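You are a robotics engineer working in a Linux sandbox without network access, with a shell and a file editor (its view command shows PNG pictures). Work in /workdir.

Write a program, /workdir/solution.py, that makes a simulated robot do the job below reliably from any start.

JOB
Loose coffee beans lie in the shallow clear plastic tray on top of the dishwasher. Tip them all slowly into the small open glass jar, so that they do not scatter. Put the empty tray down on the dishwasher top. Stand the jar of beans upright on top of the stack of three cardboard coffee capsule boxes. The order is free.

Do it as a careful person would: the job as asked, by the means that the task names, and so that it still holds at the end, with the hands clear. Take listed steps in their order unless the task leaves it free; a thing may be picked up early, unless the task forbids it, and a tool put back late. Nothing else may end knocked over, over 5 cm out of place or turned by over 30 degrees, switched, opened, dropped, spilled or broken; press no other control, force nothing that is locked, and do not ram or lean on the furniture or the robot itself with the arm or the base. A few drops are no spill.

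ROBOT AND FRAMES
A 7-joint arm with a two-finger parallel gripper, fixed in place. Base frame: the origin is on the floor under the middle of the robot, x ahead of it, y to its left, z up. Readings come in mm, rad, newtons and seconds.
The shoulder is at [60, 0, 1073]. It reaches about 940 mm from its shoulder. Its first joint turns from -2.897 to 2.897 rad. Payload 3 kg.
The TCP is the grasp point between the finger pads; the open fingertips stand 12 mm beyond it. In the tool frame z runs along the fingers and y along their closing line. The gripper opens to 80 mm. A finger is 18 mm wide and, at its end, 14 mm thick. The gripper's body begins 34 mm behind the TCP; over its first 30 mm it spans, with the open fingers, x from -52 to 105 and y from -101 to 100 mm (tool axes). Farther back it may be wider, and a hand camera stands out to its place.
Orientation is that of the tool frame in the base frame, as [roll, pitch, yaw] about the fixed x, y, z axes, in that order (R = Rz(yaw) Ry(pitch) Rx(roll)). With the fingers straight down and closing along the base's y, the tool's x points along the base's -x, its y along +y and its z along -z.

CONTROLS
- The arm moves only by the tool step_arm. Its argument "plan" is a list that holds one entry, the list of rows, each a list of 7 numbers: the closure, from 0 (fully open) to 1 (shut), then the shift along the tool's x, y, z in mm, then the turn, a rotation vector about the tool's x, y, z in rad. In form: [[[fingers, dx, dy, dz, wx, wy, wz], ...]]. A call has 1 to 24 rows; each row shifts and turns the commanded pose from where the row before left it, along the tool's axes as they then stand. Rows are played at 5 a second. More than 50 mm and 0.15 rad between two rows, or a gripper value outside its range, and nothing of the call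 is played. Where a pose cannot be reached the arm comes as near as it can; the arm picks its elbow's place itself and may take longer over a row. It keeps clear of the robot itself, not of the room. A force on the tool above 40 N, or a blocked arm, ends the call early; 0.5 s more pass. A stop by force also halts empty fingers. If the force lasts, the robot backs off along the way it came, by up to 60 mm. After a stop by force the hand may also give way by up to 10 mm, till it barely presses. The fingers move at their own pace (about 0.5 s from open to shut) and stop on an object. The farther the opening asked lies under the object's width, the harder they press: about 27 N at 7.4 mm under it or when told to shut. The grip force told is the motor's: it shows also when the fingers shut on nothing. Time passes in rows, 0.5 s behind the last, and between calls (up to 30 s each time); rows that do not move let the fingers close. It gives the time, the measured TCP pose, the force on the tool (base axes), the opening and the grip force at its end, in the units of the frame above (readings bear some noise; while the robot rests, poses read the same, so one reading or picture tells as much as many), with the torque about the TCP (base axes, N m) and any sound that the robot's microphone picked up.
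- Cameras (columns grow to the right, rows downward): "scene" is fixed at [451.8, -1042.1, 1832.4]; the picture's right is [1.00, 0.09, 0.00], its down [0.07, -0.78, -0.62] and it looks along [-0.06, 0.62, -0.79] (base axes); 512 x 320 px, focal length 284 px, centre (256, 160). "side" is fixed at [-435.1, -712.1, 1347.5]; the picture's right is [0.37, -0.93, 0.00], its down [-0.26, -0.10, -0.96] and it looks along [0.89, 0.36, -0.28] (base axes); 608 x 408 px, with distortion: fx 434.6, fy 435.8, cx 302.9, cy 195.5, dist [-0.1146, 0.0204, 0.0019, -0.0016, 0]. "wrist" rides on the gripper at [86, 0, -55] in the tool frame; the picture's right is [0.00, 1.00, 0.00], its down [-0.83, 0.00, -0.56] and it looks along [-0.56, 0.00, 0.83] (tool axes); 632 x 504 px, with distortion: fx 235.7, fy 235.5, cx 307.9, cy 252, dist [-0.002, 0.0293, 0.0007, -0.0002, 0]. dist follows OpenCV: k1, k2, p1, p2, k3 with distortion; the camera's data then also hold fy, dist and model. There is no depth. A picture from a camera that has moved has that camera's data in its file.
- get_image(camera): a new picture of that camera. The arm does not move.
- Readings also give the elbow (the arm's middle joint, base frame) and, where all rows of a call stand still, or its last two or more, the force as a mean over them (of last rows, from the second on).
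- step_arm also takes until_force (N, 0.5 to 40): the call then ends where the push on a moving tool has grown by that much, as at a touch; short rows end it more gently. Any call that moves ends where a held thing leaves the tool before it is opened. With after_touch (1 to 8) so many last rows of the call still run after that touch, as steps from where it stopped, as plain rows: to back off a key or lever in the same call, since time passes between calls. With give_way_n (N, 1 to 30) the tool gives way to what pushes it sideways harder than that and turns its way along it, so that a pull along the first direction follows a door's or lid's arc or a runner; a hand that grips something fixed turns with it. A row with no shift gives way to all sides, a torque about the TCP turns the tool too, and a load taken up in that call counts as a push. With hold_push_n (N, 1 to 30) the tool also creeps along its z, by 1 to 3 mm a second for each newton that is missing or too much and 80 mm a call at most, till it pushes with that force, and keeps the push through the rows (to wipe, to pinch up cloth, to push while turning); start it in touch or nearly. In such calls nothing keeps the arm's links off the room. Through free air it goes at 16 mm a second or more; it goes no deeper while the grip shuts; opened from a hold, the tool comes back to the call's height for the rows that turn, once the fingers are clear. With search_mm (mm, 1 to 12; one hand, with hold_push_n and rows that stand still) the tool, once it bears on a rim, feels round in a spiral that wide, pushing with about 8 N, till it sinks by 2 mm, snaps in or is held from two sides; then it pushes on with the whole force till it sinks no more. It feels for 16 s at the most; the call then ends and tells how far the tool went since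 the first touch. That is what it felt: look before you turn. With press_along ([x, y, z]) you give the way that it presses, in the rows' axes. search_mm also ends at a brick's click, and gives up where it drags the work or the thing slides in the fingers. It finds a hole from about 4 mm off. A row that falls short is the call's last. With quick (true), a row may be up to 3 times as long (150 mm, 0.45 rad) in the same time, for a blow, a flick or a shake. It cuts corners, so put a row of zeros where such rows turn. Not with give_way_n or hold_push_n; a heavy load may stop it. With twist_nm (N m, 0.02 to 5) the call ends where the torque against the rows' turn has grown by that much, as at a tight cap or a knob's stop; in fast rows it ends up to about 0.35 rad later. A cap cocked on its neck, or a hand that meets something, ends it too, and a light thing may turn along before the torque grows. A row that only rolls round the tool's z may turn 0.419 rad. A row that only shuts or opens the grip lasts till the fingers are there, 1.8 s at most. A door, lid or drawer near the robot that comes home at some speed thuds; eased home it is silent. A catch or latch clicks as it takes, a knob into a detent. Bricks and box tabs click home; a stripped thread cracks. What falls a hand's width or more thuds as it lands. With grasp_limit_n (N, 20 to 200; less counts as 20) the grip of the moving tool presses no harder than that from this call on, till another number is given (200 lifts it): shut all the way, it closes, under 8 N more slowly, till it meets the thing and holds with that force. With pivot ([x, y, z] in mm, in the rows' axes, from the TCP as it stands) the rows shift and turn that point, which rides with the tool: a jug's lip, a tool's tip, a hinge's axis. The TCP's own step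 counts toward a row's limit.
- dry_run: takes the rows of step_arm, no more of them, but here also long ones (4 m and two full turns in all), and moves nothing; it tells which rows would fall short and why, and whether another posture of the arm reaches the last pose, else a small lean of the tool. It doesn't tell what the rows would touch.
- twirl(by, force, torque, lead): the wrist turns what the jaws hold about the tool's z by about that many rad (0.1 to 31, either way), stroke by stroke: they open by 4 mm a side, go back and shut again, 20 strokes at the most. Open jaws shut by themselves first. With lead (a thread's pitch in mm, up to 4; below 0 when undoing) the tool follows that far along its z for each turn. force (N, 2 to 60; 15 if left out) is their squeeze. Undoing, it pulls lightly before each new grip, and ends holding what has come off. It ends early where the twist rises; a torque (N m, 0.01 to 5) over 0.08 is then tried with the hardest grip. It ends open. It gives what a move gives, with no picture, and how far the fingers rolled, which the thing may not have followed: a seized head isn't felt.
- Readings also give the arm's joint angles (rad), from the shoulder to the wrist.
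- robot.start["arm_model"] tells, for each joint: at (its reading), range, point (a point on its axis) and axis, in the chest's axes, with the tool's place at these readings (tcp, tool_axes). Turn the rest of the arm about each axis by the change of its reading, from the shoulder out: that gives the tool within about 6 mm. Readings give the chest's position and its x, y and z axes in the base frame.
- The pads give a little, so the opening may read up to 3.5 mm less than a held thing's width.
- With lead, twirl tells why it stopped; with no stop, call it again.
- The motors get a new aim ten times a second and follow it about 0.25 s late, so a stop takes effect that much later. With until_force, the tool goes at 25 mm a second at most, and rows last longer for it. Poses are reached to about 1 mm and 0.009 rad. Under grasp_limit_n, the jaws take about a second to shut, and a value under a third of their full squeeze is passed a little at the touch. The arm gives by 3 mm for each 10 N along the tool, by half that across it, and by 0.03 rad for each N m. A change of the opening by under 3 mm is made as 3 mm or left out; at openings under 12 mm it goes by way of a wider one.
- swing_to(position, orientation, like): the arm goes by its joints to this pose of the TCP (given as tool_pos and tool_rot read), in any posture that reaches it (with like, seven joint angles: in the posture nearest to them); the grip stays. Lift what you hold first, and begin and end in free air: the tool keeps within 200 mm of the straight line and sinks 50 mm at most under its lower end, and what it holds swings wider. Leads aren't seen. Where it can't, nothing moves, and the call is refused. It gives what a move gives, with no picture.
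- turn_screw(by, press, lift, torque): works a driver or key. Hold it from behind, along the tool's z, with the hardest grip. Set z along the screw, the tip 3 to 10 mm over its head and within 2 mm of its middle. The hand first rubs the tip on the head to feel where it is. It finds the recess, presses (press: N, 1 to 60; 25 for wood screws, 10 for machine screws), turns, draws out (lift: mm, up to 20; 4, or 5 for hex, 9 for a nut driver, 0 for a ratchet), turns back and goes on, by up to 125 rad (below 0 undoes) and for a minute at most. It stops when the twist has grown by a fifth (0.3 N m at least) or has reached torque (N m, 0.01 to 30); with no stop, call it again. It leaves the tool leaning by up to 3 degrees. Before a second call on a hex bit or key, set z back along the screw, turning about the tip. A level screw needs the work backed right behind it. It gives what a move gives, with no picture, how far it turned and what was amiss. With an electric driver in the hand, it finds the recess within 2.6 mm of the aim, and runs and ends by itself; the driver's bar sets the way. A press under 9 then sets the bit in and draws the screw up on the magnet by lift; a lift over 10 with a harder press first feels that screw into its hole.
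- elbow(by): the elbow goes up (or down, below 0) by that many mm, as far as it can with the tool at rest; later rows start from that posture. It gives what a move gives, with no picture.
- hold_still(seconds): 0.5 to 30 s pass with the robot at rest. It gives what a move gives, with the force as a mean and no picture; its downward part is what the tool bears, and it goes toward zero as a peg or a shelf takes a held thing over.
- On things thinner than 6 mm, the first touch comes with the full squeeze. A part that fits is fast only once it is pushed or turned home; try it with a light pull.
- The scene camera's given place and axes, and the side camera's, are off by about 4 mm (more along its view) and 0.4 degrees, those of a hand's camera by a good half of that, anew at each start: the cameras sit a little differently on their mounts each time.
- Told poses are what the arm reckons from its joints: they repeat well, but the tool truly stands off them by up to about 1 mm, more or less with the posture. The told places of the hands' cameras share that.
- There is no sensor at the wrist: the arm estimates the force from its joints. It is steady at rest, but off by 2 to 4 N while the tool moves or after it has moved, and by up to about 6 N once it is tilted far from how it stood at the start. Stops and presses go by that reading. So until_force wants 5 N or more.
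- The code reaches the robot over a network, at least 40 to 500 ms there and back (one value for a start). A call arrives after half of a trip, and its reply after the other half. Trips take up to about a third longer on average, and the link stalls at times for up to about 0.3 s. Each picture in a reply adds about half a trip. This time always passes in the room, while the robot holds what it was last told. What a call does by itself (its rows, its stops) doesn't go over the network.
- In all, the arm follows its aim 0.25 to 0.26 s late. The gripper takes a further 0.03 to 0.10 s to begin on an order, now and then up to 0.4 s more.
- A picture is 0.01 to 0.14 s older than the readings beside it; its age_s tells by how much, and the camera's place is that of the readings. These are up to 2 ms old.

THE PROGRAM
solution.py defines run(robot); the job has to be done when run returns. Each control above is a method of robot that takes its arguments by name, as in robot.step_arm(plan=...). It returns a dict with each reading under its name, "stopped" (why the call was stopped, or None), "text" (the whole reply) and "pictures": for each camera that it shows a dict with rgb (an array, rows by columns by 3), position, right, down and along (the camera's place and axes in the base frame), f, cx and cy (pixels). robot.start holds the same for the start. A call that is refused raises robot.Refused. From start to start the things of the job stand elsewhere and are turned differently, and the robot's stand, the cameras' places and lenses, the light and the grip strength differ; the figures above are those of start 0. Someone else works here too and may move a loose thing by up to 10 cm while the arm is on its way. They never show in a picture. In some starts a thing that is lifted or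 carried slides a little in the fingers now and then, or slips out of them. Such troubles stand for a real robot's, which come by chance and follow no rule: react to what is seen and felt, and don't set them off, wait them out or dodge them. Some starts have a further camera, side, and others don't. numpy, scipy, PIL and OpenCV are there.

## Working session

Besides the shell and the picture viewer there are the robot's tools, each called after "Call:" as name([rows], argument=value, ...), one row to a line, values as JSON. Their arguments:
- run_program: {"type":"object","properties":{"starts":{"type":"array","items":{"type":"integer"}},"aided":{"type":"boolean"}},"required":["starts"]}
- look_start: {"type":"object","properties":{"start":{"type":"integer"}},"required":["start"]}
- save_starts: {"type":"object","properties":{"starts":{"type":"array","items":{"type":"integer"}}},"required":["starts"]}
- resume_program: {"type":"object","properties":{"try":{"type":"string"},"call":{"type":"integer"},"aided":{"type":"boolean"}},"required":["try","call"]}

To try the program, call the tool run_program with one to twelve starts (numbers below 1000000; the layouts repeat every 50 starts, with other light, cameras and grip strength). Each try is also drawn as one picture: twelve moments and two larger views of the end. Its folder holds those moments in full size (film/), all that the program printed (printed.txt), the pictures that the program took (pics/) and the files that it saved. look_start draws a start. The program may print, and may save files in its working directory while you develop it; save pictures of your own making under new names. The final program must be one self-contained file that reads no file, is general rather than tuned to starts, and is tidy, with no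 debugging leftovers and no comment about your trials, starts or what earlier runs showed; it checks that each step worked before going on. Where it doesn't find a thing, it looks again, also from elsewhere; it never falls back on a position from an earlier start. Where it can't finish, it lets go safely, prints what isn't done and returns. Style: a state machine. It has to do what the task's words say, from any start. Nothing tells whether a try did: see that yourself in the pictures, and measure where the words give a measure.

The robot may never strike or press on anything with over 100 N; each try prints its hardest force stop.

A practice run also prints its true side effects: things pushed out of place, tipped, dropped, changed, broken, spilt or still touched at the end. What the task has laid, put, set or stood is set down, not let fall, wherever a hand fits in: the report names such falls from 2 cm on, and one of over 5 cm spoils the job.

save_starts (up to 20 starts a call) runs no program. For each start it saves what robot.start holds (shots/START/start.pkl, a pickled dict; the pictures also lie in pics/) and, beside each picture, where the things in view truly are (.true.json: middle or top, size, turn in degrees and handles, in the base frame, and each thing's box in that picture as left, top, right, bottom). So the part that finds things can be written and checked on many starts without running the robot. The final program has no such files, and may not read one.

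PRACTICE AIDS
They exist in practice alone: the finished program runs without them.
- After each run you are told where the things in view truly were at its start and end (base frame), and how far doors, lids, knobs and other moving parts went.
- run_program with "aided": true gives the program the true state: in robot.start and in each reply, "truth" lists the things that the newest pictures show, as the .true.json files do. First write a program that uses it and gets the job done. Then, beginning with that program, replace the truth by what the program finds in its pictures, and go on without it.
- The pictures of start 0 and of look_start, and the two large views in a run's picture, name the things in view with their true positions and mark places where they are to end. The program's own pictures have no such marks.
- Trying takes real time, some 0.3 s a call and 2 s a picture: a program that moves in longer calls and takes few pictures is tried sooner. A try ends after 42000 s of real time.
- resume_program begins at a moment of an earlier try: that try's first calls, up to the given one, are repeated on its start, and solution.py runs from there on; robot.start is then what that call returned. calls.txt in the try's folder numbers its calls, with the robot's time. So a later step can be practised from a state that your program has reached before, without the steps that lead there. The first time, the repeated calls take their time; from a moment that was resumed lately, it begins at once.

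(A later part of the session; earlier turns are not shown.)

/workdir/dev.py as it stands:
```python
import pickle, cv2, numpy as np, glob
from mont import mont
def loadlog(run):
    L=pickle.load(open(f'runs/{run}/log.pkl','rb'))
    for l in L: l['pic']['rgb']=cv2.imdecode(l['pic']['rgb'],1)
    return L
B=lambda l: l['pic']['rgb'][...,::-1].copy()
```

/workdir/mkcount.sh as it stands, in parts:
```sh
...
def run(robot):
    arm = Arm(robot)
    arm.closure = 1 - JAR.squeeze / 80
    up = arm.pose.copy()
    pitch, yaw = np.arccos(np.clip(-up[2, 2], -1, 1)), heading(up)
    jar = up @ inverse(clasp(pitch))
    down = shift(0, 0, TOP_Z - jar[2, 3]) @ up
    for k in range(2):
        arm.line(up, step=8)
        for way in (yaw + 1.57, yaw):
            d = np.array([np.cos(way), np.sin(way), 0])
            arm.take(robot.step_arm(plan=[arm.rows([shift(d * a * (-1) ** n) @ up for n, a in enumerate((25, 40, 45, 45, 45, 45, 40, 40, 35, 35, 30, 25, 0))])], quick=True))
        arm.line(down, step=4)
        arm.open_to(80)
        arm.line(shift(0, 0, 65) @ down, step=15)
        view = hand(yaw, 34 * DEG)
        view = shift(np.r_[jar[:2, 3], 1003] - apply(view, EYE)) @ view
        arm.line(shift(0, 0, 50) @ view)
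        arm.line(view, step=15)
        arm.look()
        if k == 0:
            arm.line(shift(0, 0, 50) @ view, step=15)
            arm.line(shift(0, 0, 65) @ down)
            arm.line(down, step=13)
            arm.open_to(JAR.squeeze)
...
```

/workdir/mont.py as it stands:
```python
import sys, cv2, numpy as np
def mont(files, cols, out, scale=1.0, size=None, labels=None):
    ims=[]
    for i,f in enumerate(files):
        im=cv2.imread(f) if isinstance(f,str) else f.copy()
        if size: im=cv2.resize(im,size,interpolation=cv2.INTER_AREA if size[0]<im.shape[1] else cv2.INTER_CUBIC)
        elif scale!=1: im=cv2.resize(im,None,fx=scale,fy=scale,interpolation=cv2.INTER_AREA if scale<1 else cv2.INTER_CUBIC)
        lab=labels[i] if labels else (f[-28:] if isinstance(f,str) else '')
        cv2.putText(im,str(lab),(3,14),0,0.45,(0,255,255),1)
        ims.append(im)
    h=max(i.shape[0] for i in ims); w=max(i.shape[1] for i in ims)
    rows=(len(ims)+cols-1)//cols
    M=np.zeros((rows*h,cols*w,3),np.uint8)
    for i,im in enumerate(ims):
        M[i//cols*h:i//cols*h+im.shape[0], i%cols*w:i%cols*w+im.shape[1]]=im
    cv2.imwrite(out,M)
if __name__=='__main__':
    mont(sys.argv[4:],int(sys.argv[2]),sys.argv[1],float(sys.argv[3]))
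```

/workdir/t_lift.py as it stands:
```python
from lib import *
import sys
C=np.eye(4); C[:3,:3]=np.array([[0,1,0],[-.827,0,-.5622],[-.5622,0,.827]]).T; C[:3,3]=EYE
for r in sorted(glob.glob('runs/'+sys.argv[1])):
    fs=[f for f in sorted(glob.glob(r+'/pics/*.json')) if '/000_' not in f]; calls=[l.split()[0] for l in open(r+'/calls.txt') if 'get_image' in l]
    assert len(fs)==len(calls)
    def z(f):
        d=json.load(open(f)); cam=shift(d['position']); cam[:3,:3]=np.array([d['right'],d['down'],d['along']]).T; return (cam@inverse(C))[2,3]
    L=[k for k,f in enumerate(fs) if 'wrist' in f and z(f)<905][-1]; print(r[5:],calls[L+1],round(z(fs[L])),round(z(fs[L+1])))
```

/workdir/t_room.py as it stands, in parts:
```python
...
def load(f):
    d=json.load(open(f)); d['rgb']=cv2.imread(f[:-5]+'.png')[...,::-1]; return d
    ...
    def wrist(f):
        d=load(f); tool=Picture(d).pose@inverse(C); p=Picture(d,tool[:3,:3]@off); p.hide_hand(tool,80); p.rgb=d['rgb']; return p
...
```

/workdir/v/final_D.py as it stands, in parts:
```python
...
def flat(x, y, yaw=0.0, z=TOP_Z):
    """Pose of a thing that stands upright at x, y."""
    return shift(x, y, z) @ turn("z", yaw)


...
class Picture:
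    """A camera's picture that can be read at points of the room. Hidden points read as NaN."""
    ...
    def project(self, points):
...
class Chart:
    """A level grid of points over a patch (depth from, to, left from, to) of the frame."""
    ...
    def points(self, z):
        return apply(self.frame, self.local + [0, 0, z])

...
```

Call:
resume_program(try="043_start380", call=87)

```text
start 380: the program ran to its end; ended at 217 s after 22 calls; force stops 0; side effects: none; picture: runs/048_start380/film.png
truly, at the start (base frame, mm): food box middle [287.0, -648.0, 880.0], turned 18.0 degrees; yoghurt jar middle [250.0, -344.0, 885.0], turned 138.0 degrees; dishwasher top top [335.0, -490.0, 850.0], turned -90.0 degrees; sealed box of medium roast capsules middle [738.0, -267.0, 1072.0], turned -90.0 degrees; capsule lid middle [550.0, -492.0, 1099.0], turned to -0.0 degrees (shut 0.0, open 85.0)
truly, at the end (base frame, mm): food box middle [322.0, -592.0, 880.0], turned -120.0 degrees; yoghurt jar middle [249.0, -344.0, 885.0], turned 138.0 degrees; dishwasher top top [335.0, -490.0, 850.0], turned -90.0 degrees; sealed box of medium roast capsules middle [738.0, -267.0, 1072.0], turned -90.0 degrees; dishwasher programme dial middle [206.0, -268.0, 790.0], turned to 0.0 degrees (shut 0.0, open 120.0); kettle switch middle [502.0, -607.0, 888.0], turned to 0.0 degrees (shut 0.0, open 14.0); capsule lid middle [550.0, -492.0, 1099.0], turned to -0.0 degrees (shut 0.0, open 85.0); coffee machine middle [619.0, -501.0, 973.0], turned -97.0 degrees; glass kettle middle [551.0, -661.0, 973.0], turned 132.0 degrees; coffee machine power button middle [665.0, -476.0, 1098.0], slid to -0.0 (shut 0.0, open 3.0)
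truly, parts that move: capsule lid turns from 0 (shut) to 85 (open) degrees: -0 at the start, -0 to -0 on the way, -0 at the end; coffee machine power button slides from 0 (shut) to 3 (open) mm: -0 at the start, -0 to -0 on the way, -0 at the end; coffee machine espresso button slides from 0 (shut) to 3 (open) mm: -0 at the start, -0 to -0 on the way, -0 at the end; coffee machine lungo button slides from 0 (shut) to 3 (open) mm: -0 at the start, -0 to -0 on the way, -0 at the end; kettle lid turns from 0 (shut) to 82 (open) degrees: -0 at the start, -0 to -0 on the way, -0 at the end; kettle switch turns from 0 (shut) to 14 (open) degrees: 0 at the start, 0 to 0 on the way, 0 at the end; dishwasher programme dial turns from 0 (shut) to 120 (open) degrees: 0 at the start, 0 to 0 on the way, 0 at the end; dishwasher door turns from 0 (shut) to 88 (open) degrees: 0 at the start, 0 to 0 on the way, 0 at the end
```

Call:
resume_program(try="043_start349", call=88)

```text
start 349: the program ran to its end; ended at 221 s after 22 calls; force stops 0; side effects: none; picture: runs/049_start349/film.png
truly, at the start (base frame, mm): food box middle [320.0, -697.0, 880.0], turned 95.0 degrees; yoghurt jar middle [374.0, -429.0, 885.0], turned -48.0 degrees; dishwasher top top [385.0, -540.0, 850.0], turned -90.0 degrees; sealed box of medium roast capsules middle [788.0, -317.0, 1072.0], turned -90.0 degrees
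truly, at the end (base frame, mm): food box middle [395.0, -708.0, 880.0], turned 121.0 degrees; yoghurt jar middle [374.0, -428.0, 885.0], turned -47.0 degrees; dishwasher top top [385.0, -540.0, 850.0], turned -90.0 degrees; sealed box of medium roast capsules middle [788.0, -317.0, 1072.0], turned -90.0 degrees; dishwasher programme dial middle [256.0, -318.0, 790.0], turned to 0.0 degrees (shut 0.0, open 120.0); kettle switch middle [552.0, -657.0, 888.0], turned to 0.0 degrees (shut 0.0, open 14.0); capsule lid middle [600.0, -542.0, 1099.0], turned to -0.0 degrees (shut 0.0, open 85.0); coffee machine middle [669.0, -551.0, 973.0], turned -97.0 degrees; glass kettle middle [601.0, -711.0, 973.0], turned 132.0 degrees; coffee machine power button middle [715.0, -525.0, 1098.0], slid to -0.0 (shut 0.0, open 3.0); coffee machine espresso button middle [711.0, -556.0, 1098.0], slid to -0.0 (shut 0.0, open 3.0); kettle base middle [625.0, -738.0, 861.0], turned 132.0 degrees
truly, parts that move: capsule lid turns from 0 (shut) to 85 (open) degrees: -0 at the start, -0 to -0 on the way, -0 at the end; coffee machine power button slides from 0 (shut) to 3 (open) mm: -0 at the start, -0 to -0 on the way, -0 at the end; coffee machine espresso button slides from 0 (shut) to 3 (open) mm: -0 at the start, -0 to -0 on the way, -0 at the end; coffee machine lungo button slides from 0 (shut) to 3 (open) mm: -0 at the start, -0 to -0 on the way, -0 at the end; kettle lid turns from 0 (shut) to 82 (open) degrees: -0 at the start, -0 to -0 on the way, -0 at the end; kettle switch turns from 0 (shut) to 14 (open) degrees: 0 at the start, 0 to 0 on the way, 0 at the end; dishwasher programme dial turns from 0 (shut) to 120 (open) degrees: 0 at the start, 0 to 0 on the way, 0 at the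 end; dishwasher door turns from 0 (shut) to 88 (open) degrees: 0 at the start, 0 to 0 on the way, 0 at the end
```

```bash
cd /workdir && cp v/final_D.py solution.py && cat > count3.py <<'E'
from lib import *
import sys,warnings; warnings.simplefilter('ignore')
T=[];L=[]
for r in sys.argv[2:]:
    for f in sorted(glob.glob(r+'/pics/*wrist.json'))[-2:]:
        d=json.load(open(f)); d['rgb']=cv2.imread(f[:-5]+'.png'); p=Picture(d)
        im=cv2.remap(d['rgb'].astype(np.float32),p.project(Chart(flat(*d['position'][:2]),(-33,33,-33,33),0.14).points(4)).astype(np.float32),None,cv2.INTER_LANCZOS4)
        lo,hi=np.percentile(im,(.3,80)); T.append((255*((im-lo)/(hi-lo)).clip(0,1)**.55).astype(np.uint8)); L.append(r[5:])
mont(T,4,sys.argv[1],labels=L)
E
python3 count3.py v/k3.png runs/04[89]_*
```

```text
(no output)
```

View /workdir/v/k3.png

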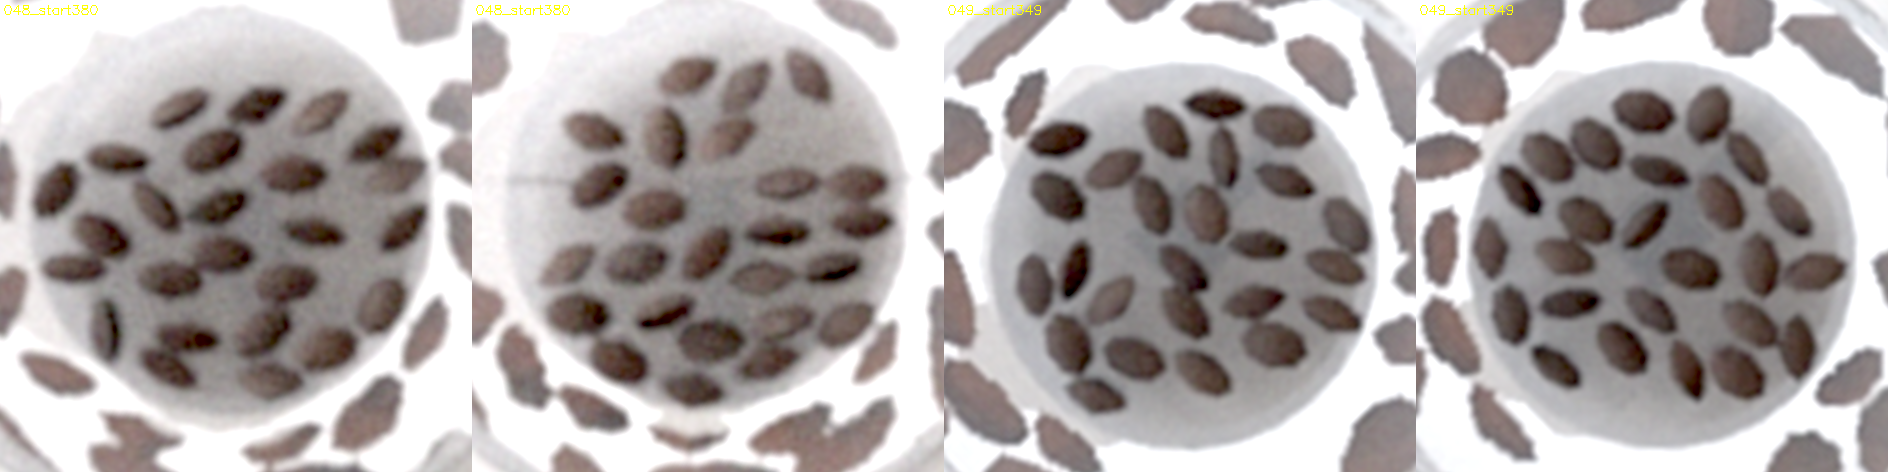

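```bash
cd /workdir && sed -i 's/for k in range(2):/arm.look()\n    for k in (1,):/' mkcount.sh && ./mkcount.sh && python3 -m py_compile solution.py && echo ok
```

```text
ok
```

Call:
resume_program(try="043_start347", call=113)

```text
start 347: the program ran to its end; ended at 205 s after 10 calls; force stops 0; side effects: none; picture: runs/050_start347/film.png
truly, at the start (base frame, mm): food box middle [374.0, -755.0, 880.0], turned -59.0 degrees; yoghurt jar middle [407.0, -560.0, 885.0], turned 81.0 degrees; dishwasher top top [385.0, -540.0, 850.0], turned -90.0 degrees; sealed box of medium roast capsules middle [788.0, -317.0, 1072.0], turned -90.0 degrees
truly, at the end (base frame, mm): food box middle [396.0, -711.0, 880.0], turned -59.0 degrees; yoghurt jar middle [340.0, -480.0, 885.0], turned 81.0 degrees; dishwasher top top [385.0, -540.0, 850.0], turned -90.0 degrees; sealed box of medium roast capsules middle [788.0, -317.0, 1072.0], turned -90.0 degrees; kettle switch middle [552.0, -657.0, 888.0], turned to 0.0 degrees (shut 0.0, open 14.0); capsule lid middle [600.0, -542.0, 1099.0], turned to -0.0 degrees (shut 0.0, open 85.0); coffee machine middle [669.0, -551.0, 973.0], turned -97.0 degrees; glass kettle middle [601.0, -711.0, 973.0], turned 132.0 degrees; kettle base middle [625.0, -738.0, 861.0], turned 132.0 degrees; dishwasher door middle [287.0, -540.0, 480.0], turned to 0.0 degrees (shut 0.0, open 88.0)
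truly, parts that move: capsule lid turns from 0 (shut) to 85 (open) degrees: -0 at the start, -0 to -0 on the way, -0 at the end; kettle switch turns from 0 (shut) to 14 (open) degrees: 0 at the start, 0 to 0 on the way, 0 at the end; kettle lid turns from 0 (shut) to 82 (open) degrees: -0 at the start, -0 to -0 on the way, -0 at the end; dishwasher door turns from 0 (shut) to 88 (open) degrees: 0 at the start, 0 to 0 on the way, 0 at the end
```

Call:
resume_program(try="043_start348", call=92)

```text
start 348: the program ran to its end; ended at 153 s after 10 calls; force stops 0; side effects: none; picture: runs/051_start348/film.png
truly, at the start (base frame, mm): food box middle [325.0, -594.0, 880.0], turned -77.0 degrees; yoghurt jar middle [403.0, -441.0, 885.0], turned 7.0 degrees; dishwasher top top [385.0, -540.0, 850.0], turned -90.0 degrees; sealed box of medium roast capsules middle [788.0, -317.0, 1072.0], turned -90.0 degrees
truly, at the end (base frame, mm): food box middle [370.0, -713.0, 880.0], turned 121.0 degrees; yoghurt jar middle [404.0, -441.0, 885.0], turned 7.0 degrees; dishwasher top top [385.0, -540.0, 850.0], turned -90.0 degrees; sealed box of medium roast capsules middle [788.0, -317.0, 1072.0], turned -90.0 degrees; dishwasher start button middle [262.0, -368.0, 792.0], slid to -0.0 (shut 0.0, open 3.0); dishwasher programme dial middle [256.0, -318.0, 790.0], turned to 0.0 degrees (shut 0.0, open 120.0); dishwasher power button middle [262.0, -268.0, 792.0], slid to -0.0 (shut 0.0, open 3.0); kettle switch middle [552.0, -657.0, 888.0], turned to 0.0 degrees (shut 0.0, open 14.0); capsule lid middle [600.0, -542.0, 1099.0], turned to -0.0 degrees (shut 0.0, open 85.0); coffee machine middle [669.0, -551.0, 973.0], turned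 -97.0 degrees; glass kettle middle [601.0, -711.0, 973.0], turned 132.0 degrees; kettle base middle [625.0, -738.0, 861.0], turned 132.0 degrees; coffee machine lungo button middle [707.0, -587.0, 1098.0], slid to -0.0 (shut 0.0, open 3.0); sealed box of dark roast capsules middle [788.0, -317.0, 894.0], turned -89.0 degrees; sealed box of mild roast capsules middle [788.0, -319.0, 983.0], turned -89.0 degrees; kettle lid middle [622.0, -736.0, 1074.0], turned to -0.0 degrees (shut 0.0, open 82.0)
truly, parts that move: capsule lid turns from 0 (shut) to 85 (open) degrees: -0 at the start, -0 to -0 on the way, -0 at the end; coffee machine power button slides from 0 (shut) to 3 (open) mm: -0 at the start, -0 to -0 on the way, -0 at the end; coffee machine espresso button slides from 0 (shut) to 3 (open) mm: -0 at the start, -0 to -0 on the way, -0 at the end; coffee machine lungo button slides from 0 (shut) to 3 (open) mm: -0 at the start, -0 to -0 on the way, -0 at the end; kettle lid turns from 0 (shut) to 82 (open) degrees: -0 at the start, -0 to -0 on the way, -0 at the end; kettle switch turns from 0 (shut) to 14 (open) degrees: 0 at the start, 0 to 0 on the way, 0 at the end; dishwasher start button slides from 0 (shut) to 3 (open) mm: -0 at the start, -0 to -0 on the way, -0 at the end; dishwasher programme dial turns from 0 (shut) to 120 (open) degrees: 0 at the start, 0 to 0 on the way, 0 at the end
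```

Call:
resume_program(try="043_start350", call=88)

```text
start 350: the program ran to its end; ended at 172 s after 10 calls; force stops 0; side effects: none; picture: runs/052_start350/film.png
truly, at the start (base frame, mm): food box middle [335.0, -673.0, 880.0], turned 91.0 degrees; yoghurt jar middle [266.0, -340.0, 885.0], turned -112.0 degrees; dishwasher top top [335.0, -540.0, 850.0], turned -90.0 degrees; sealed box of medium roast capsules middle [738.0, -317.0, 1072.0], turned -90.0 degrees
truly, at the end (base frame, mm): food box middle [347.0, -570.0, 880.0], turned 60.0 degrees; yoghurt jar middle [267.0, -341.0, 885.0], turned -116.0 degrees; dishwasher top top [335.0, -540.0, 850.0], turned -90.0 degrees; sealed box of medium roast capsules middle [738.0, -317.0, 1072.0], turned -90.0 degrees; dishwasher programme dial middle [206.0, -318.0, 790.0], turned to 0.0 degrees (shut 0.0, open 120.0); capsule lid middle [550.0, -542.0, 1099.0], turned to -0.0 degrees (shut 0.0, open 85.0); kettle switch middle [502.0, -657.0, 888.0], turned to 0.0 degrees (shut 0.0, open 14.0)
truly, parts that move: capsule lid turns from 0 (shut) to 85 (open) degrees: -0 at the start, -0 to -0 on the way, -0 at the end; coffee machine power button slides from 0 (shut) to 3 (open) mm: -0 at the start, -0 to -0 on the way, -0 at the end; coffee machine espresso button slides from 0 (shut) to 3 (open) mm: -0 at the start, -0 to -0 on the way, -0 at the end; coffee machine lungo button slides from 0 (shut) to 3 (open) mm: -0 at the start, -0 to -0 on the way, -0 at the end; kettle lid turns from 0 (shut) to 82 (open) degrees: -0 at the start, -0 to -0 on the way, -0 at the end; kettle switch turns from 0 (shut) to 14 (open) degrees: 0 at the start, 0 to 0 on the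 way, 0 at the end; dishwasher programme dial turns from 0 (shut) to 120 (open) degrees: 0 at the start, 0 to 0 on the way, 0 at the end; dishwasher door turns from 0 (shut) to 88 (open) degrees: 0 at the start, 0 to 0 on the way, 0 at the end
```

Call:
resume_program(try="043_start351", call=112)

```text
start 351: the program ran to its end; ended at 196 s after 10 calls; force stops 0; side effects: none; picture: runs/053_start351/film.png
truly, at the start (base frame, mm): food box middle [322.0, -738.0, 880.0], turned 63.0 degrees; yoghurt jar middle [412.0, -331.0, 885.0], turned -60.0 degrees; dishwasher top top [335.0, -590.0, 850.0], turned -90.0 degrees; sealed box of medium roast capsules middle [738.0, -367.0, 1072.0], turned -90.0 degrees
truly, at the end (base frame, mm): food box middle [322.0, -539.0, 880.0], turned 30.0 degrees; yoghurt jar middle [413.0, -330.0, 885.0], turned -61.0 degrees; dishwasher top top [335.0, -590.0, 850.0], turned -90.0 degrees; sealed box of medium roast capsules middle [738.0, -367.0, 1072.0], turned -90.0 degrees; dishwasher programme dial middle [206.0, -368.0, 790.0], turned to 0.0 degrees (shut 0.0, open 120.0); sealed box of dark roast capsules middle [738.0, -367.0, 894.0], turned -89.0 degrees; sealed box of mild roast capsules middle [738.0, -369.0, 983.0], turned -89.0 degrees; capsule lid middle [550.0, -592.0, 1099.0], turned to -0.0 degrees (shut 0.0, open 85.0); coffee machine middle [619.0, -601.0, 973.0], turned -97.0 degrees; kettle switch middle [502.0, -707.0, 888.0], turned to 0.0 degrees (shut 0.0, open 14.0); coffee machine cord middle [794.0, -415.0, 913.0]
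truly, parts that move: capsule lid turns from 0 (shut) to 85 (open) degrees: -0 at the start, -0 to -0 on the way, -0 at the end; coffee machine power button slides from 0 (shut) to 3 (open) mm: -0 at the start, -0 to -0 on the way, -0 at the end; coffee machine espresso button slides from 0 (shut) to 3 (open) mm: -0 at the start, -0 to -0 on the way, -0 at the end; kettle lid turns from 0 (shut) to 82 (open) degrees: -0 at the start, -0 to -0 on the way, -0 at the end; kettle switch turns from 0 (shut) to 14 (open) degrees: 0 at the start, 0 to 0 on the way, 0 at the end; dishwasher programme dial turns from 0 (shut) to 120 (open) degrees: 0 at the start, 0 to 0 on the way, 0 at the end; dishwasher door turns from 0 (shut) to 88 (open) degrees: 0 at the start, 0 to 0 on the way, 0 at the end; tap lever turns from 0 (shut) to 40 (open) degrees: 0 at the start, 0 to 0 on the way, 0 at the end
```

Call:
resume_program(try="043_start352", call=107)

```text
start 352: the program ran to its end; ended at 186 s after 10 calls; force stops 0; side effects: none; picture: runs/054_start352/film.png
truly, at the start (base frame, mm): food box middle [298.0, -683.0, 880.0], turned -153.0 degrees; yoghurt jar middle [440.0, -346.0, 885.0], turned -120.0 degrees; dishwasher top top [335.0, -540.0, 850.0], turned -90.0 degrees; sealed box of medium roast capsules middle [738.0, -317.0, 1072.0], turned -90.0 degrees; capsule lid middle [550.0, -542.0, 1099.0], turned to -0.0 degrees (shut 0.0, open 85.0)
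truly, at the end (base frame, mm): food box middle [319.0, -641.0, 880.0], turned -119.0 degrees; yoghurt jar middle [365.0, -370.0, 885.0], turned -120.0 degrees; dishwasher top top [335.0, -540.0, 850.0], turned -90.0 degrees; sealed box of medium roast capsules middle [738.0, -317.0, 1072.0], turned -90.0 degrees; dishwasher start button middle [212.0, -368.0, 792.0], slid to -0.0 (shut 0.0, open 3.0); dishwasher programme dial middle [206.0, -318.0, 790.0], turned to 0.0 degrees (shut 0.0, open 120.0); dishwasher power button middle [212.0, -268.0, 792.0], slid to -0.0 (shut 0.0, open 3.0); capsule lid middle [550.0, -542.0, 1099.0], turned to -0.0 degrees (shut 0.0, open 85.0); kettle switch middle [502.0, -657.0, 888.0], turned to 0.0 degrees (shut 0.0, open 14.0); coffee machine middle [619.0, -551.0, 973.0], turned -97.0 degrees; sealed box of dark roast capsules middle [738.0, -317.0, 894.0], turned -89.0 degrees; sealed box of mild roast capsules middle [738.0, -319.0, 983.0], turned -89.0 degrees; coffee machine lungo button middle [657.0, -587.0, 1098.0], slid to -0.0 (shut 0.0, open 3.0); glass kettle middle [551.0, -711.0, 973.0], turned 132.0 degrees
truly, parts that move: capsule lid turns from 0 (shut) to 85 (open) degrees: -0 at the start, -0 to -0 on the way, -0 at the end; coffee machine espresso button slides from 0 (shut) to 3 (open) mm: -0 at the start, -0 to -0 on the way, -0 at the end; coffee machine power button slides from 0 (shut) to 3 (open) mm: -0 at the start, -0 to -0 on the way, -0 at the end; coffee machine lungo button slides from 0 (shut) to 3 (open) mm: -0 at the start, -0 to -0 on the way, -0 at the end; kettle lid turns from 0 (shut) to 82 (open) degrees: -0 at the start, -0 to -0 on the way, -0 at the end; kettle switch turns from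 0 (shut) to 14 (open) degrees: 0 at the start, 0 to 0 on the way, 0 at the end; dishwasher start button slides from 0 (shut) to 3 (open) mm: -0 at the start, -0 to -0 on the way, -0 at the end; dishwasher programme dial turns from 0 (shut) to 120 (open) degrees: 0 at the start, 0 to 0 on the way, 0 at the end
```

Call:
resume_program(try="043_start353", call=81)

```text
start 353: the program ran to its end; ended at 166 s after 10 calls; force stops 0; side effects: none; picture: runs/055_start353/film.png
truly, at the start (base frame, mm): food box middle [334.0, -673.0, 880.0], turned -164.0 degrees; yoghurt jar middle [426.0, -409.0, 885.0], turned -6.0 degrees; dishwasher top top [385.0, -590.0, 850.0], turned -90.0 degrees; sealed box of medium roast capsules middle [788.0, -367.0, 1072.0], turned -90.0 degrees
truly, at the end (base frame, mm): food box middle [371.0, -620.0, 880.0], turned -119.0 degrees; yoghurt jar middle [426.0, -407.0, 885.0], turned -5.0 degrees; dishwasher top top [385.0, -590.0, 850.0], turned -90.0 degrees; sealed box of medium roast capsules middle [788.0, -367.0, 1072.0], turned -90.0 degrees; dishwasher start button middle [262.0, -418.0, 792.0], slid to -0.0 (shut 0.0, open 3.0); dishwasher power button middle [262.0, -318.0, 792.0], slid to -0.0 (shut 0.0, open 3.0); dishwasher programme dial middle [256.0, -368.0, 790.0], turned to 0.0 degrees (shut 0.0, open 120.0); capsule lid middle [600.0, -592.0, 1099.0], turned to -0.0 degrees (shut 0.0, open 85.0); coffee machine middle [669.0, -601.0, 973.0], turned -97.0 degrees; kettle switch middle [552.0, -707.0, 888.0], turned to 0.0 degrees (shut 0.0, open 14.0); sealed box of dark roast capsules middle [788.0, -367.0, 894.0], turned -89.0 degrees; sealed box of mild roast capsules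 middle [788.0, -369.0, 983.0], turned -89.0 degrees; coffee machine cord middle [844.0, -416.0, 913.0]; coffee machine water tank middle [784.0, -616.0, 977.0], turned -90.0 degrees
truly, parts that move: capsule lid turns from 0 (shut) to 85 (open) degrees: -0 at the start, -0 to -0 on the way, -0 at the end; kettle lid turns from 0 (shut) to 82 (open) degrees: -0 at the start, -0 to -0 on the way, -0 at the end; kettle switch turns from 0 (shut) to 14 (open) degrees: 0 at the start, 0 to 0 on the way, 0 at the end; dishwasher start button slides from 0 (shut) to 3 (open) mm: -0 at the start, -0 to -0 on the way, -0 at the end; dishwasher programme dial turns from 0 (shut) to 120 (open) degrees: 0 at the start, 0 to 0 on the way, 0 at the end; dishwasher power button slides from 0 (shut) to 3 (open) mm: -0 at the start, -0 to -0 on the way, -0 at the end; dishwasher door turns from 0 (shut) to 88 (open) degrees: 0 at the start, 0 to 0 on the way, 0 at the end
```

Call:
resume_program(try="043_start354", call=86)

```text
start 354: the program ran to its end; ended at 144 s after 10 calls; force stops 0; side effects: none; picture: runs/056_start354/film.png
truly, at the start (base frame, mm): food box middle [358.0, -694.0, 880.0], turned -124.0 degrees; yoghurt jar middle [343.0, -419.0, 885.0], turned -109.0 degrees; dishwasher top top [385.0, -540.0, 850.0], turned -90.0 degrees; sealed box of medium roast capsules middle [788.0, -317.0, 1072.0], turned -90.0 degrees
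truly, at the end (base frame, mm): food box middle [373.0, -641.0, 880.0], turned -120.0 degrees; yoghurt jar middle [344.0, -419.0, 885.0], turned -109.0 degrees; dishwasher top top [385.0, -540.0, 850.0], turned -90.0 degrees; sealed box of medium roast capsules middle [788.0, -317.0, 1072.0], turned -90.0 degrees; dishwasher start button middle [263.0, -368.0, 792.0], slid to -0.0 (shut 0.0, open 3.0); dishwasher programme dial middle [256.0, -318.0, 790.0], turned to 0.0 degrees (shut 0.0, open 120.0); dishwasher power button middle [263.0, -268.0, 792.0], slid to -0.0 (shut 0.0, open 3.0); kettle switch middle [552.0, -657.0, 888.0], turned to 0.0 degrees (shut 0.0, open 14.0); capsule lid middle [600.0, -542.0, 1099.0], turned to -0.0 degrees (shut 0.0, open 85.0); coffee machine middle [669.0, -551.0, 973.0], turned -97.0 degrees; glass kettle middle [601.0, -711.0, 973.0], turned 132.0 degrees
truly, parts that move: capsule lid turns from 0 (shut) to 85 (open) degrees: -0 at the start, -0 to -0 on the way, -0 at the end; coffee machine power button slides from 0 (shut) to 3 (open) mm: -0 at the start, -0 to -0 on the way, -0 at the end; coffee machine espresso button slides from 0 (shut) to 3 (open) mm: -0 at the start, -0 to -0 on the way, -0 at the end; coffee machine lungo button slides from 0 (shut) to 3 (open) mm: -0 at the start, -0 to -0 on the way, -0 at the end; kettle lid turns from 0 (shut) to 82 (open) degrees: -0 at the start, -0 to -0 on the way, -0 at the end; kettle switch turns from 0 (shut) to 14 (open) degrees: 0 at the start, 0 to 0 on the way, 0 at the end; dishwasher start button slides from 0 (shut) to 3 (open) mm: -0 at the start, -0 to -0 on the way, -0 at the end; dishwasher programme dial turns from 0 (shut) to 120 (open) degrees: 0 at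 the start, 0 to 0 on the way, 0 at the end
```

Call:
resume_program(try="043_start355", call=89)

```text
start 355: the program ran to its end; ended at 188 s after 10 calls; force stops 0; side effects: none; picture: runs/057_start355/film.png
truly, at the start (base frame, mm): food box middle [281.0, -736.0, 880.0], turned -135.0 degrees; yoghurt jar middle [427.0, -305.0, 885.0], turned -154.0 degrees; dishwasher top top [335.0, -540.0, 850.0], turned -90.0 degrees; sealed box of medium roast capsules middle [738.0, -317.0, 1072.0], turned -90.0 degrees
truly, at the end (base frame, mm): food box middle [321.0, -489.0, 880.0], turned -59.0 degrees; yoghurt jar middle [427.0, -306.0, 885.0], turned -153.0 degrees; dishwasher top top [335.0, -540.0, 850.0], turned -90.0 degrees; sealed box of medium roast capsules middle [738.0, -317.0, 1072.0], turned -90.0 degrees; dishwasher programme dial middle [206.0, -318.0, 790.0], turned to 0.0 degrees (shut 0.0, open 120.0); sealed box of dark roast capsules middle [738.0, -317.0, 894.0], turned -89.0 degrees; sealed box of mild roast capsules middle [738.0, -319.0, 983.0], turned -89.0 degrees; coffee machine middle [619.0, -551.0, 973.0], turned -97.0 degrees; capsule lid middle [550.0, -542.0, 1099.0], turned to -0.0 degrees (shut 0.0, open 85.0); kettle switch middle [502.0, -657.0, 888.0], turned to 0.0 degrees (shut 0.0, open 14.0); coffee machine cord middle [794.0, -365.0, 913.0]; coffee machine water tank middle [734.0, -565.0, 977.0], turned -90.0 degrees
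truly, parts that move: capsule lid turns from 0 (shut) to 85 (open) degrees: -0 at the start, -0 to -0 on the way, -0 at the end; coffee machine power button slides from 0 (shut) to 3 (open) mm: -0 at the start, -0 to -0 on the way, -0 at the end; coffee machine espresso button slides from 0 (shut) to 3 (open) mm: -0 at the start, -0 to -0 on the way, -0 at the end; coffee machine lungo button slides from 0 (shut) to 3 (open) mm: -0 at the start, -0 to -0 on the way, -0 at the end; kettle lid turns from 0 (shut) to 82 (open) degrees: -0 at the start, -0 to -0 on the way, -0 at the end; kettle switch turns from 0 (shut) to 14 (open) degrees: 0 at the start, 0 to 0 on the way, 0 at the end; dishwasher power button slides from 0 (shut) to 3 (open) mm: -0 at the start, -0 to -0 on the way, -0 at the end; dishwasher programme dial turns from 0 (shut) to 120 (open) degrees: 0 at the start, 0 to 0 on the way, 0 at the end
```

Call:
resume_program(try="043_start357", call=104)

```text
start 357: the program ran to its end; ended at 214 s after 10 calls; force stops 0; side effects: coffee machine lid is still touched; picture: runs/058_start357/film.png
truly, at the start (base frame, mm): food box middle [218.0, -592.0, 880.0], turned 115.0 degrees; yoghurt jar middle [319.0, -225.0, 885.0], turned -131.0 degrees; dishwasher top top [285.0, -490.0, 850.0], turned -90.0 degrees; sealed box of medium roast capsules middle [688.0, -267.0, 1072.0], turned -90.0 degrees; capsule lid middle [500.0, -492.0, 1099.0], turned to -0.0 degrees (shut 0.0, open 85.0)
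truly, at the end (base frame, mm): food box middle [269.0, -663.0, 880.0], turned 60.0 degrees; yoghurt jar middle [276.0, -433.0, 885.0], turned -130.0 degrees; dishwasher top top [285.0, -490.0, 850.0], turned -90.0 degrees; sealed box of medium roast capsules middle [688.0, -267.0, 1072.0], turned -90.0 degrees; kettle switch middle [452.0, -607.0, 888.0], turned to 0.0 degrees (shut 0.0, open 14.0); capsule lid middle [500.0, -496.0, 1099.0], turned to 0.0 degrees (shut 0.0, open 85.0); dishwasher start button middle [163.0, -318.0, 792.0], slid to -0.0 (shut 0.0, open 3.0); coffee machine middle [569.0, -503.0, 973.0], turned -96.0 degrees; dishwasher programme dial middle [156.0, -268.0, 790.0], turned to 0.0 degrees (shut 0.0, open 120.0); dishwasher power button middle [163.0, -218.0, 792.0], slid to -0.0 (shut 0.0, open 3.0); glass kettle middle [501.0, -661.0, 973.0], turned 132.0 degrees; kettle base middle [525.0, -688.0, 861.0], turned 132.0 degrees; kettle lid middle [523.0, -686.0, 1074.0], turned to -0.0 degrees (shut 0.0, open 82.0); coffee machine water tank middle [684.0, -516.0, 977.0], turned -89.0 degrees; water tank lid middle [684.0, -516.0, 1093.0], turned -89.0 degrees; sealed box of mild roast capsules middle [688.0, -269.0, 983.0], turned -89.0 degrees
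truly, parts that move: capsule lid turns from 0 (shut) to 85 (open) degrees: -0 at the start, -0 to -0 on the way, 0 at the end; coffee machine espresso button slides from 0 (shut) to 3 (open) mm: -0 at the start, -0 to -0 on the way, -0 at the end; coffee machine power button slides from 0 (shut) to 3 (open) mm: -0 at the start, -0 to -0 on the way, -0 at the end; coffee machine lungo button slides from 0 (shut) to 3 (open) mm: -0 at the start, -0 to -0 on the way, -0 at the end; kettle lid turns from 0 (shut) to 82 (open) degrees: -0 at the start, -0 to -0 on the way, -0 at the end; kettle switch turns from 0 (shut) to 14 (open) degrees: 0 at the start, 0 to 0 on the way, 0 at the end; dishwasher start button slides from 0 (shut) to 3 (open) mm: -0 at the start, -0 to -0 on the way, -0 at the end; dishwasher programme dial turns from 0 (shut) to 120 (open) degrees: 0 at the start, 0 to 0 on the way, 0 at the end
```

Call:
resume_program(try="043_start359", call=75)

```text
start 359: the program ran to its end; ended at 133 s after 10 calls; force stops 0; side effects: none; picture: runs/059_start359/film.png
truly, at the start (base frame, mm): food box middle [292.0, -573.0, 880.0], turned -66.0 degrees; yoghurt jar middle [328.0, -424.0, 885.0], turned -114.0 degrees; dishwasher top top [335.0, -540.0, 850.0], turned -90.0 degrees; sealed box of medium roast capsules middle [738.0, -317.0, 1072.0], turned -90.0 degrees
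truly, at the end (base frame, mm): food box middle [344.0, -646.0, 880.0], turned -120.0 degrees; yoghurt jar middle [329.0, -425.0, 885.0], turned -116.0 degrees; dishwasher top top [335.0, -540.0, 850.0], turned -90.0 degrees; sealed box of medium roast capsules middle [738.0, -317.0, 1072.0], turned -90.0 degrees; dishwasher start button middle [212.0, -368.0, 792.0], slid to -0.0 (shut 0.0, open 3.0); dishwasher programme dial middle [206.0, -318.0, 790.0], turned to 0.0 degrees (shut 0.0, open 120.0); dishwasher power button middle [212.0, -268.0, 792.0], slid to -0.0 (shut 0.0, open 3.0); kettle switch middle [502.0, -657.0, 888.0], turned to 0.0 degrees (shut 0.0, open 14.0); capsule lid middle [550.0, -542.0, 1099.0], turned to -0.0 degrees (shut 0.0, open 85.0); coffee machine middle [619.0, -551.0, 973.0], turned -97.0 degrees; glass kettle middle [551.0, -711.0, 973.0], turned 132.0 degrees; kettle base middle [575.0, -738.0, 861.0], turned 132.0 degrees; sealed box of dark roast capsules middle [738.0, -317.0, 894.0], turned -89.0 degrees
truly, parts that move: capsule lid turns from 0 (shut) to 85 (open) degrees: -0 at the start, -0 to -0 on the way, -0 at the end; coffee machine espresso button slides from 0 (shut) to 3 (open) mm: -0 at the start, -0 to -0 on the way, -0 at the end; coffee machine lungo button slides from 0 (shut) to 3 (open) mm: -0 at the start, -0 to -0 on the way, -0 at the end; coffee machine power button slides from 0 (shut) to 3 (open) mm: -0 at the start, -0 to -0 on the way, -0 at the end; kettle lid turns from 0 (shut) to 82 (open) degrees: -0 at the start, -0 to -0 on the way, -0 at the end; kettle switch turns from 0 (shut) to 14 (open) degrees: 0 at the start, 0 to 0 on the way, 0 at the end; dishwasher start button slides from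 0 (shut) to 3 (open) mm: -0 at the start, -0 to -0 on the way, -0 at the end; dishwasher programme dial turns from 0 (shut) to 120 (open) degrees: 0 at the start, 0 to 0 on the way, 0 at the end
```

```bash
cd /workdir && cp v/final_D.py solution.py && sed -i 's/\[-2:\]/[-1:]/' count3.py && python3 count3.py v/k4.png runs/05[0-9]_* && python3 - <<'E'
import glob,json,cv2,numpy as np
for r in sorted(glob.glob('/workdir/runs/05[0-9]_*')):
    f=sorted(glob.glob(r+'/pics/*wrist.json'))[-2]; p=np.array(json.load(open(f))['position'])
    g=min(sorted(glob.glob('/workdir/runs/043_'+r.split('_')[-1]+'/pics/*wrist.json'))[30:],key=lambda g:np.linalg.norm(json.load(open(g))['position']-p))
    def hp(f):
        a=cv2.imread(f[:-5]+'.png',0).astype(np.float32); return (cv2.GaussianBlur(a,(0,0),1.5)-cv2.GaussianBlur(a,(0,0),5))[255:325,285:335].ravel()
    print(r[-12:],'likeness of replay and try in the jar',round(float(np.corrcoef(hp(f),hp(g))[0,1]),2))
E
```

```text
050_start347 likeness of replay and try in the jar 0.97
051_start348 likeness of replay and try in the jar 0.99
052_start350 likeness of replay and try in the jar 0.99
053_start351 likeness of replay and try in the jar 0.99
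054_start352 likeness of replay and try in the jar 0.99
055_start353 likeness of replay and try in the jar 1.0
056_start354 likeness of replay and try in the jar 0.99
057_start355 likeness of replay and try in the jar 0.99
058_start357 likeness of replay and try in the jar 1.0
059_start359 likeness of replay and try in the jar 0.97
```

View /workdir/v/k4.png

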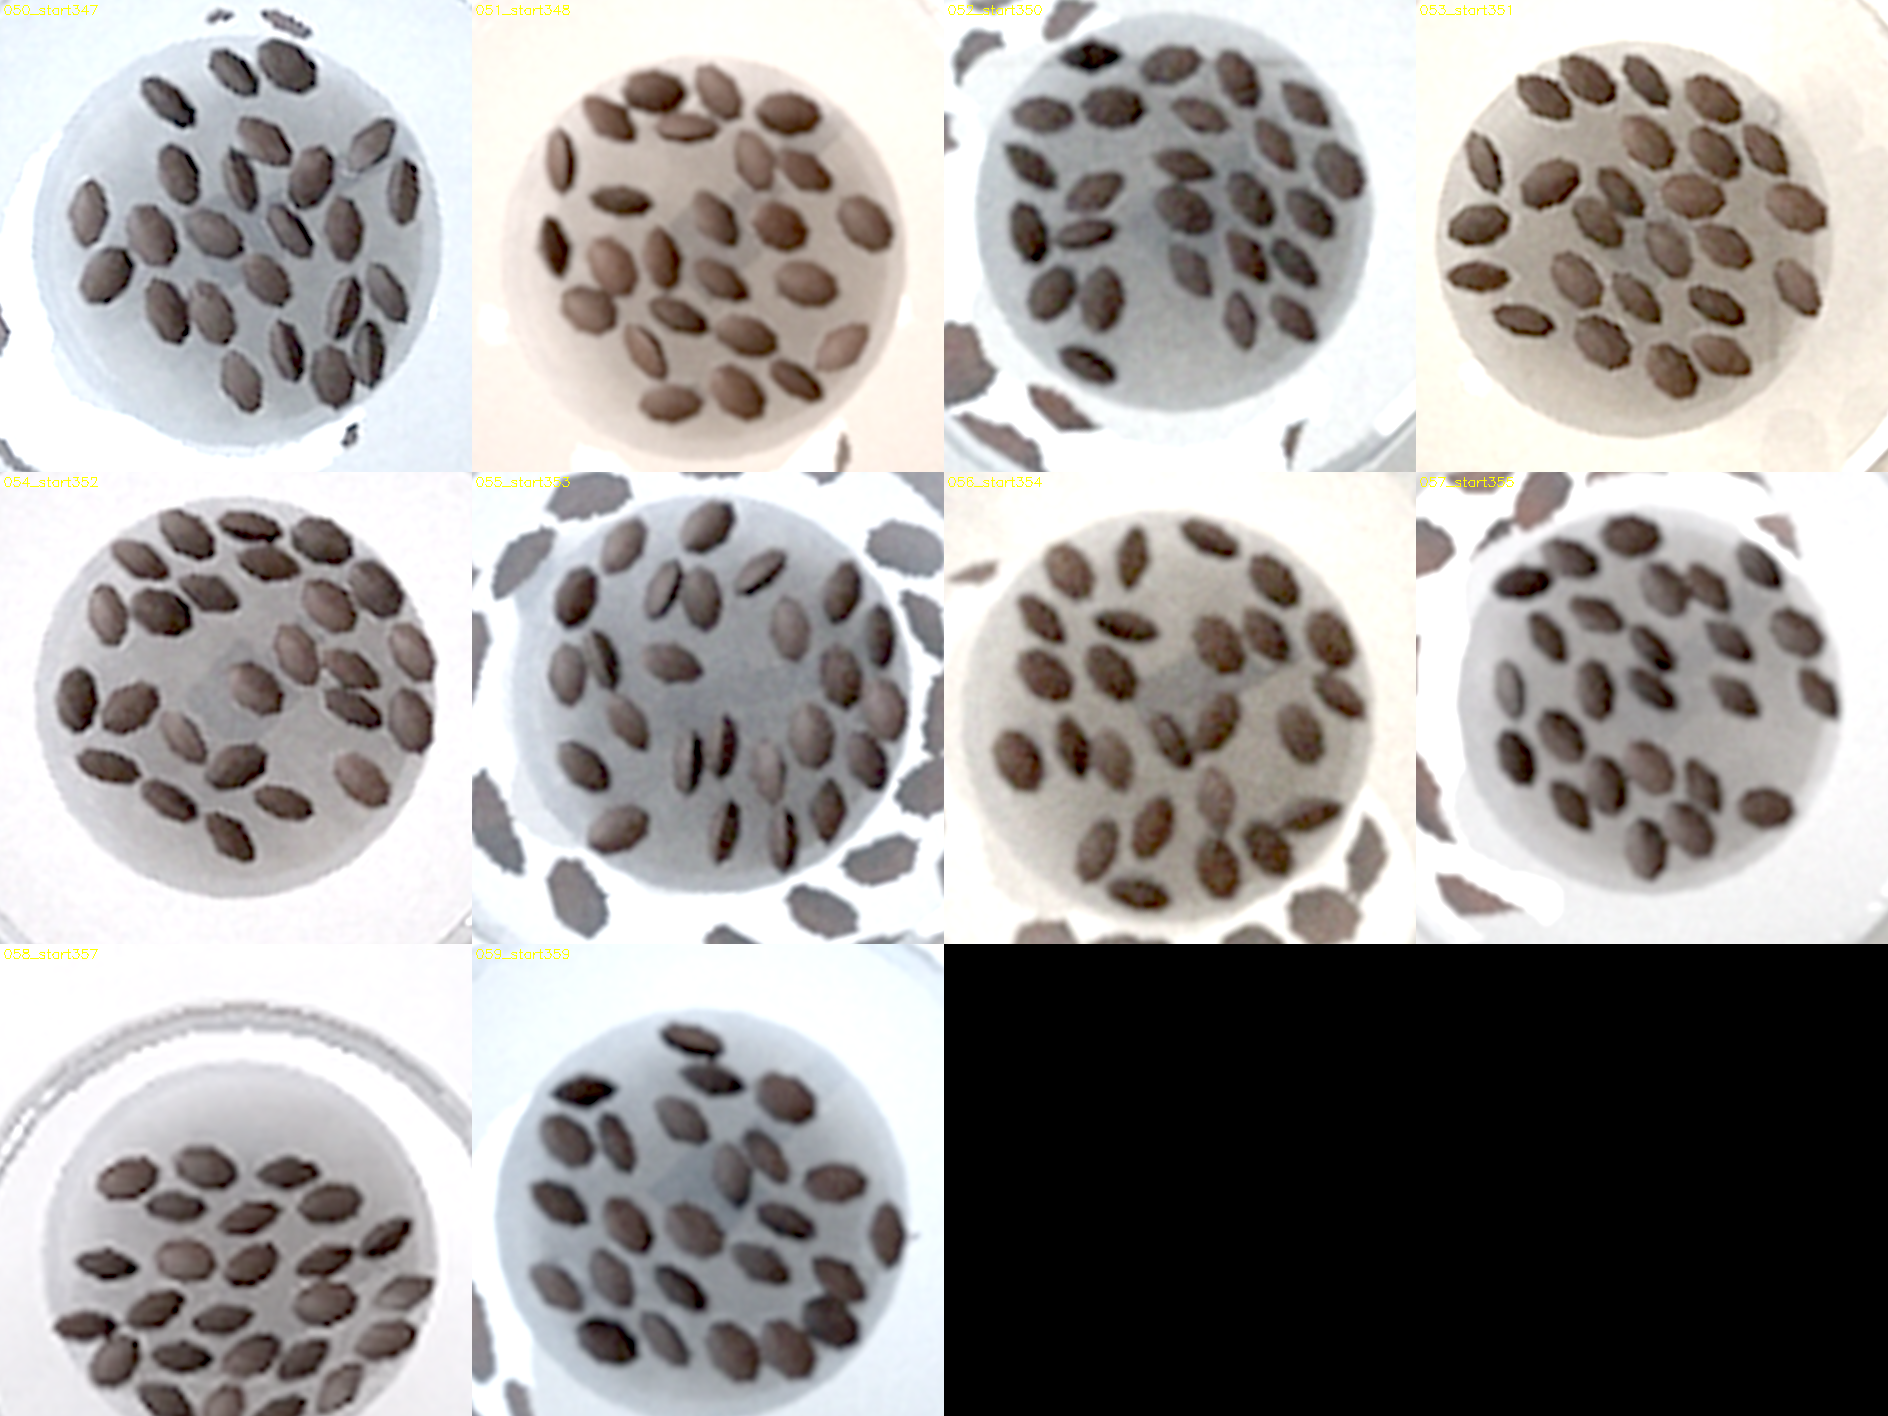

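```bash
cd /workdir && cmp solution.py v/final_D.py && echo "identical to the tested build" && python3 -m py_compile solution.py && grep -n "^def run\|^import\|^from" solution.py; echo '--- leftovers:'; grep -n -i -E "open\(|pickle|imwrite|imread|truth|DBG|debug|trial|start [0-9]|TODO" solution.py; echo '--- prints:'; grep -n "print(" solution.py; tail -3 solution.py
```

```text
identical to the tested build
6:from dataclasses import dataclass
8:import cv2
9:import numpy as np
10:from scipy import ndimage
11:from scipy.spatial.transform import Rotation
1555:def run(robot):
--- leftovers:
--- prints:
1099:                print(f"{state.__name__}: {trouble}")
1104:            print("not done: the beans are not all in the jar")
1106:            print(f"not done: the {self.load.name} is not put down")
1108:            print("not done: the tray is not seen standing on the dishwasher top")
1110:            print("not done: the jar is not on the stack")
1546:                print(f"let_go: {trouble}")

def run(robot):
    Job(robot).run()
```

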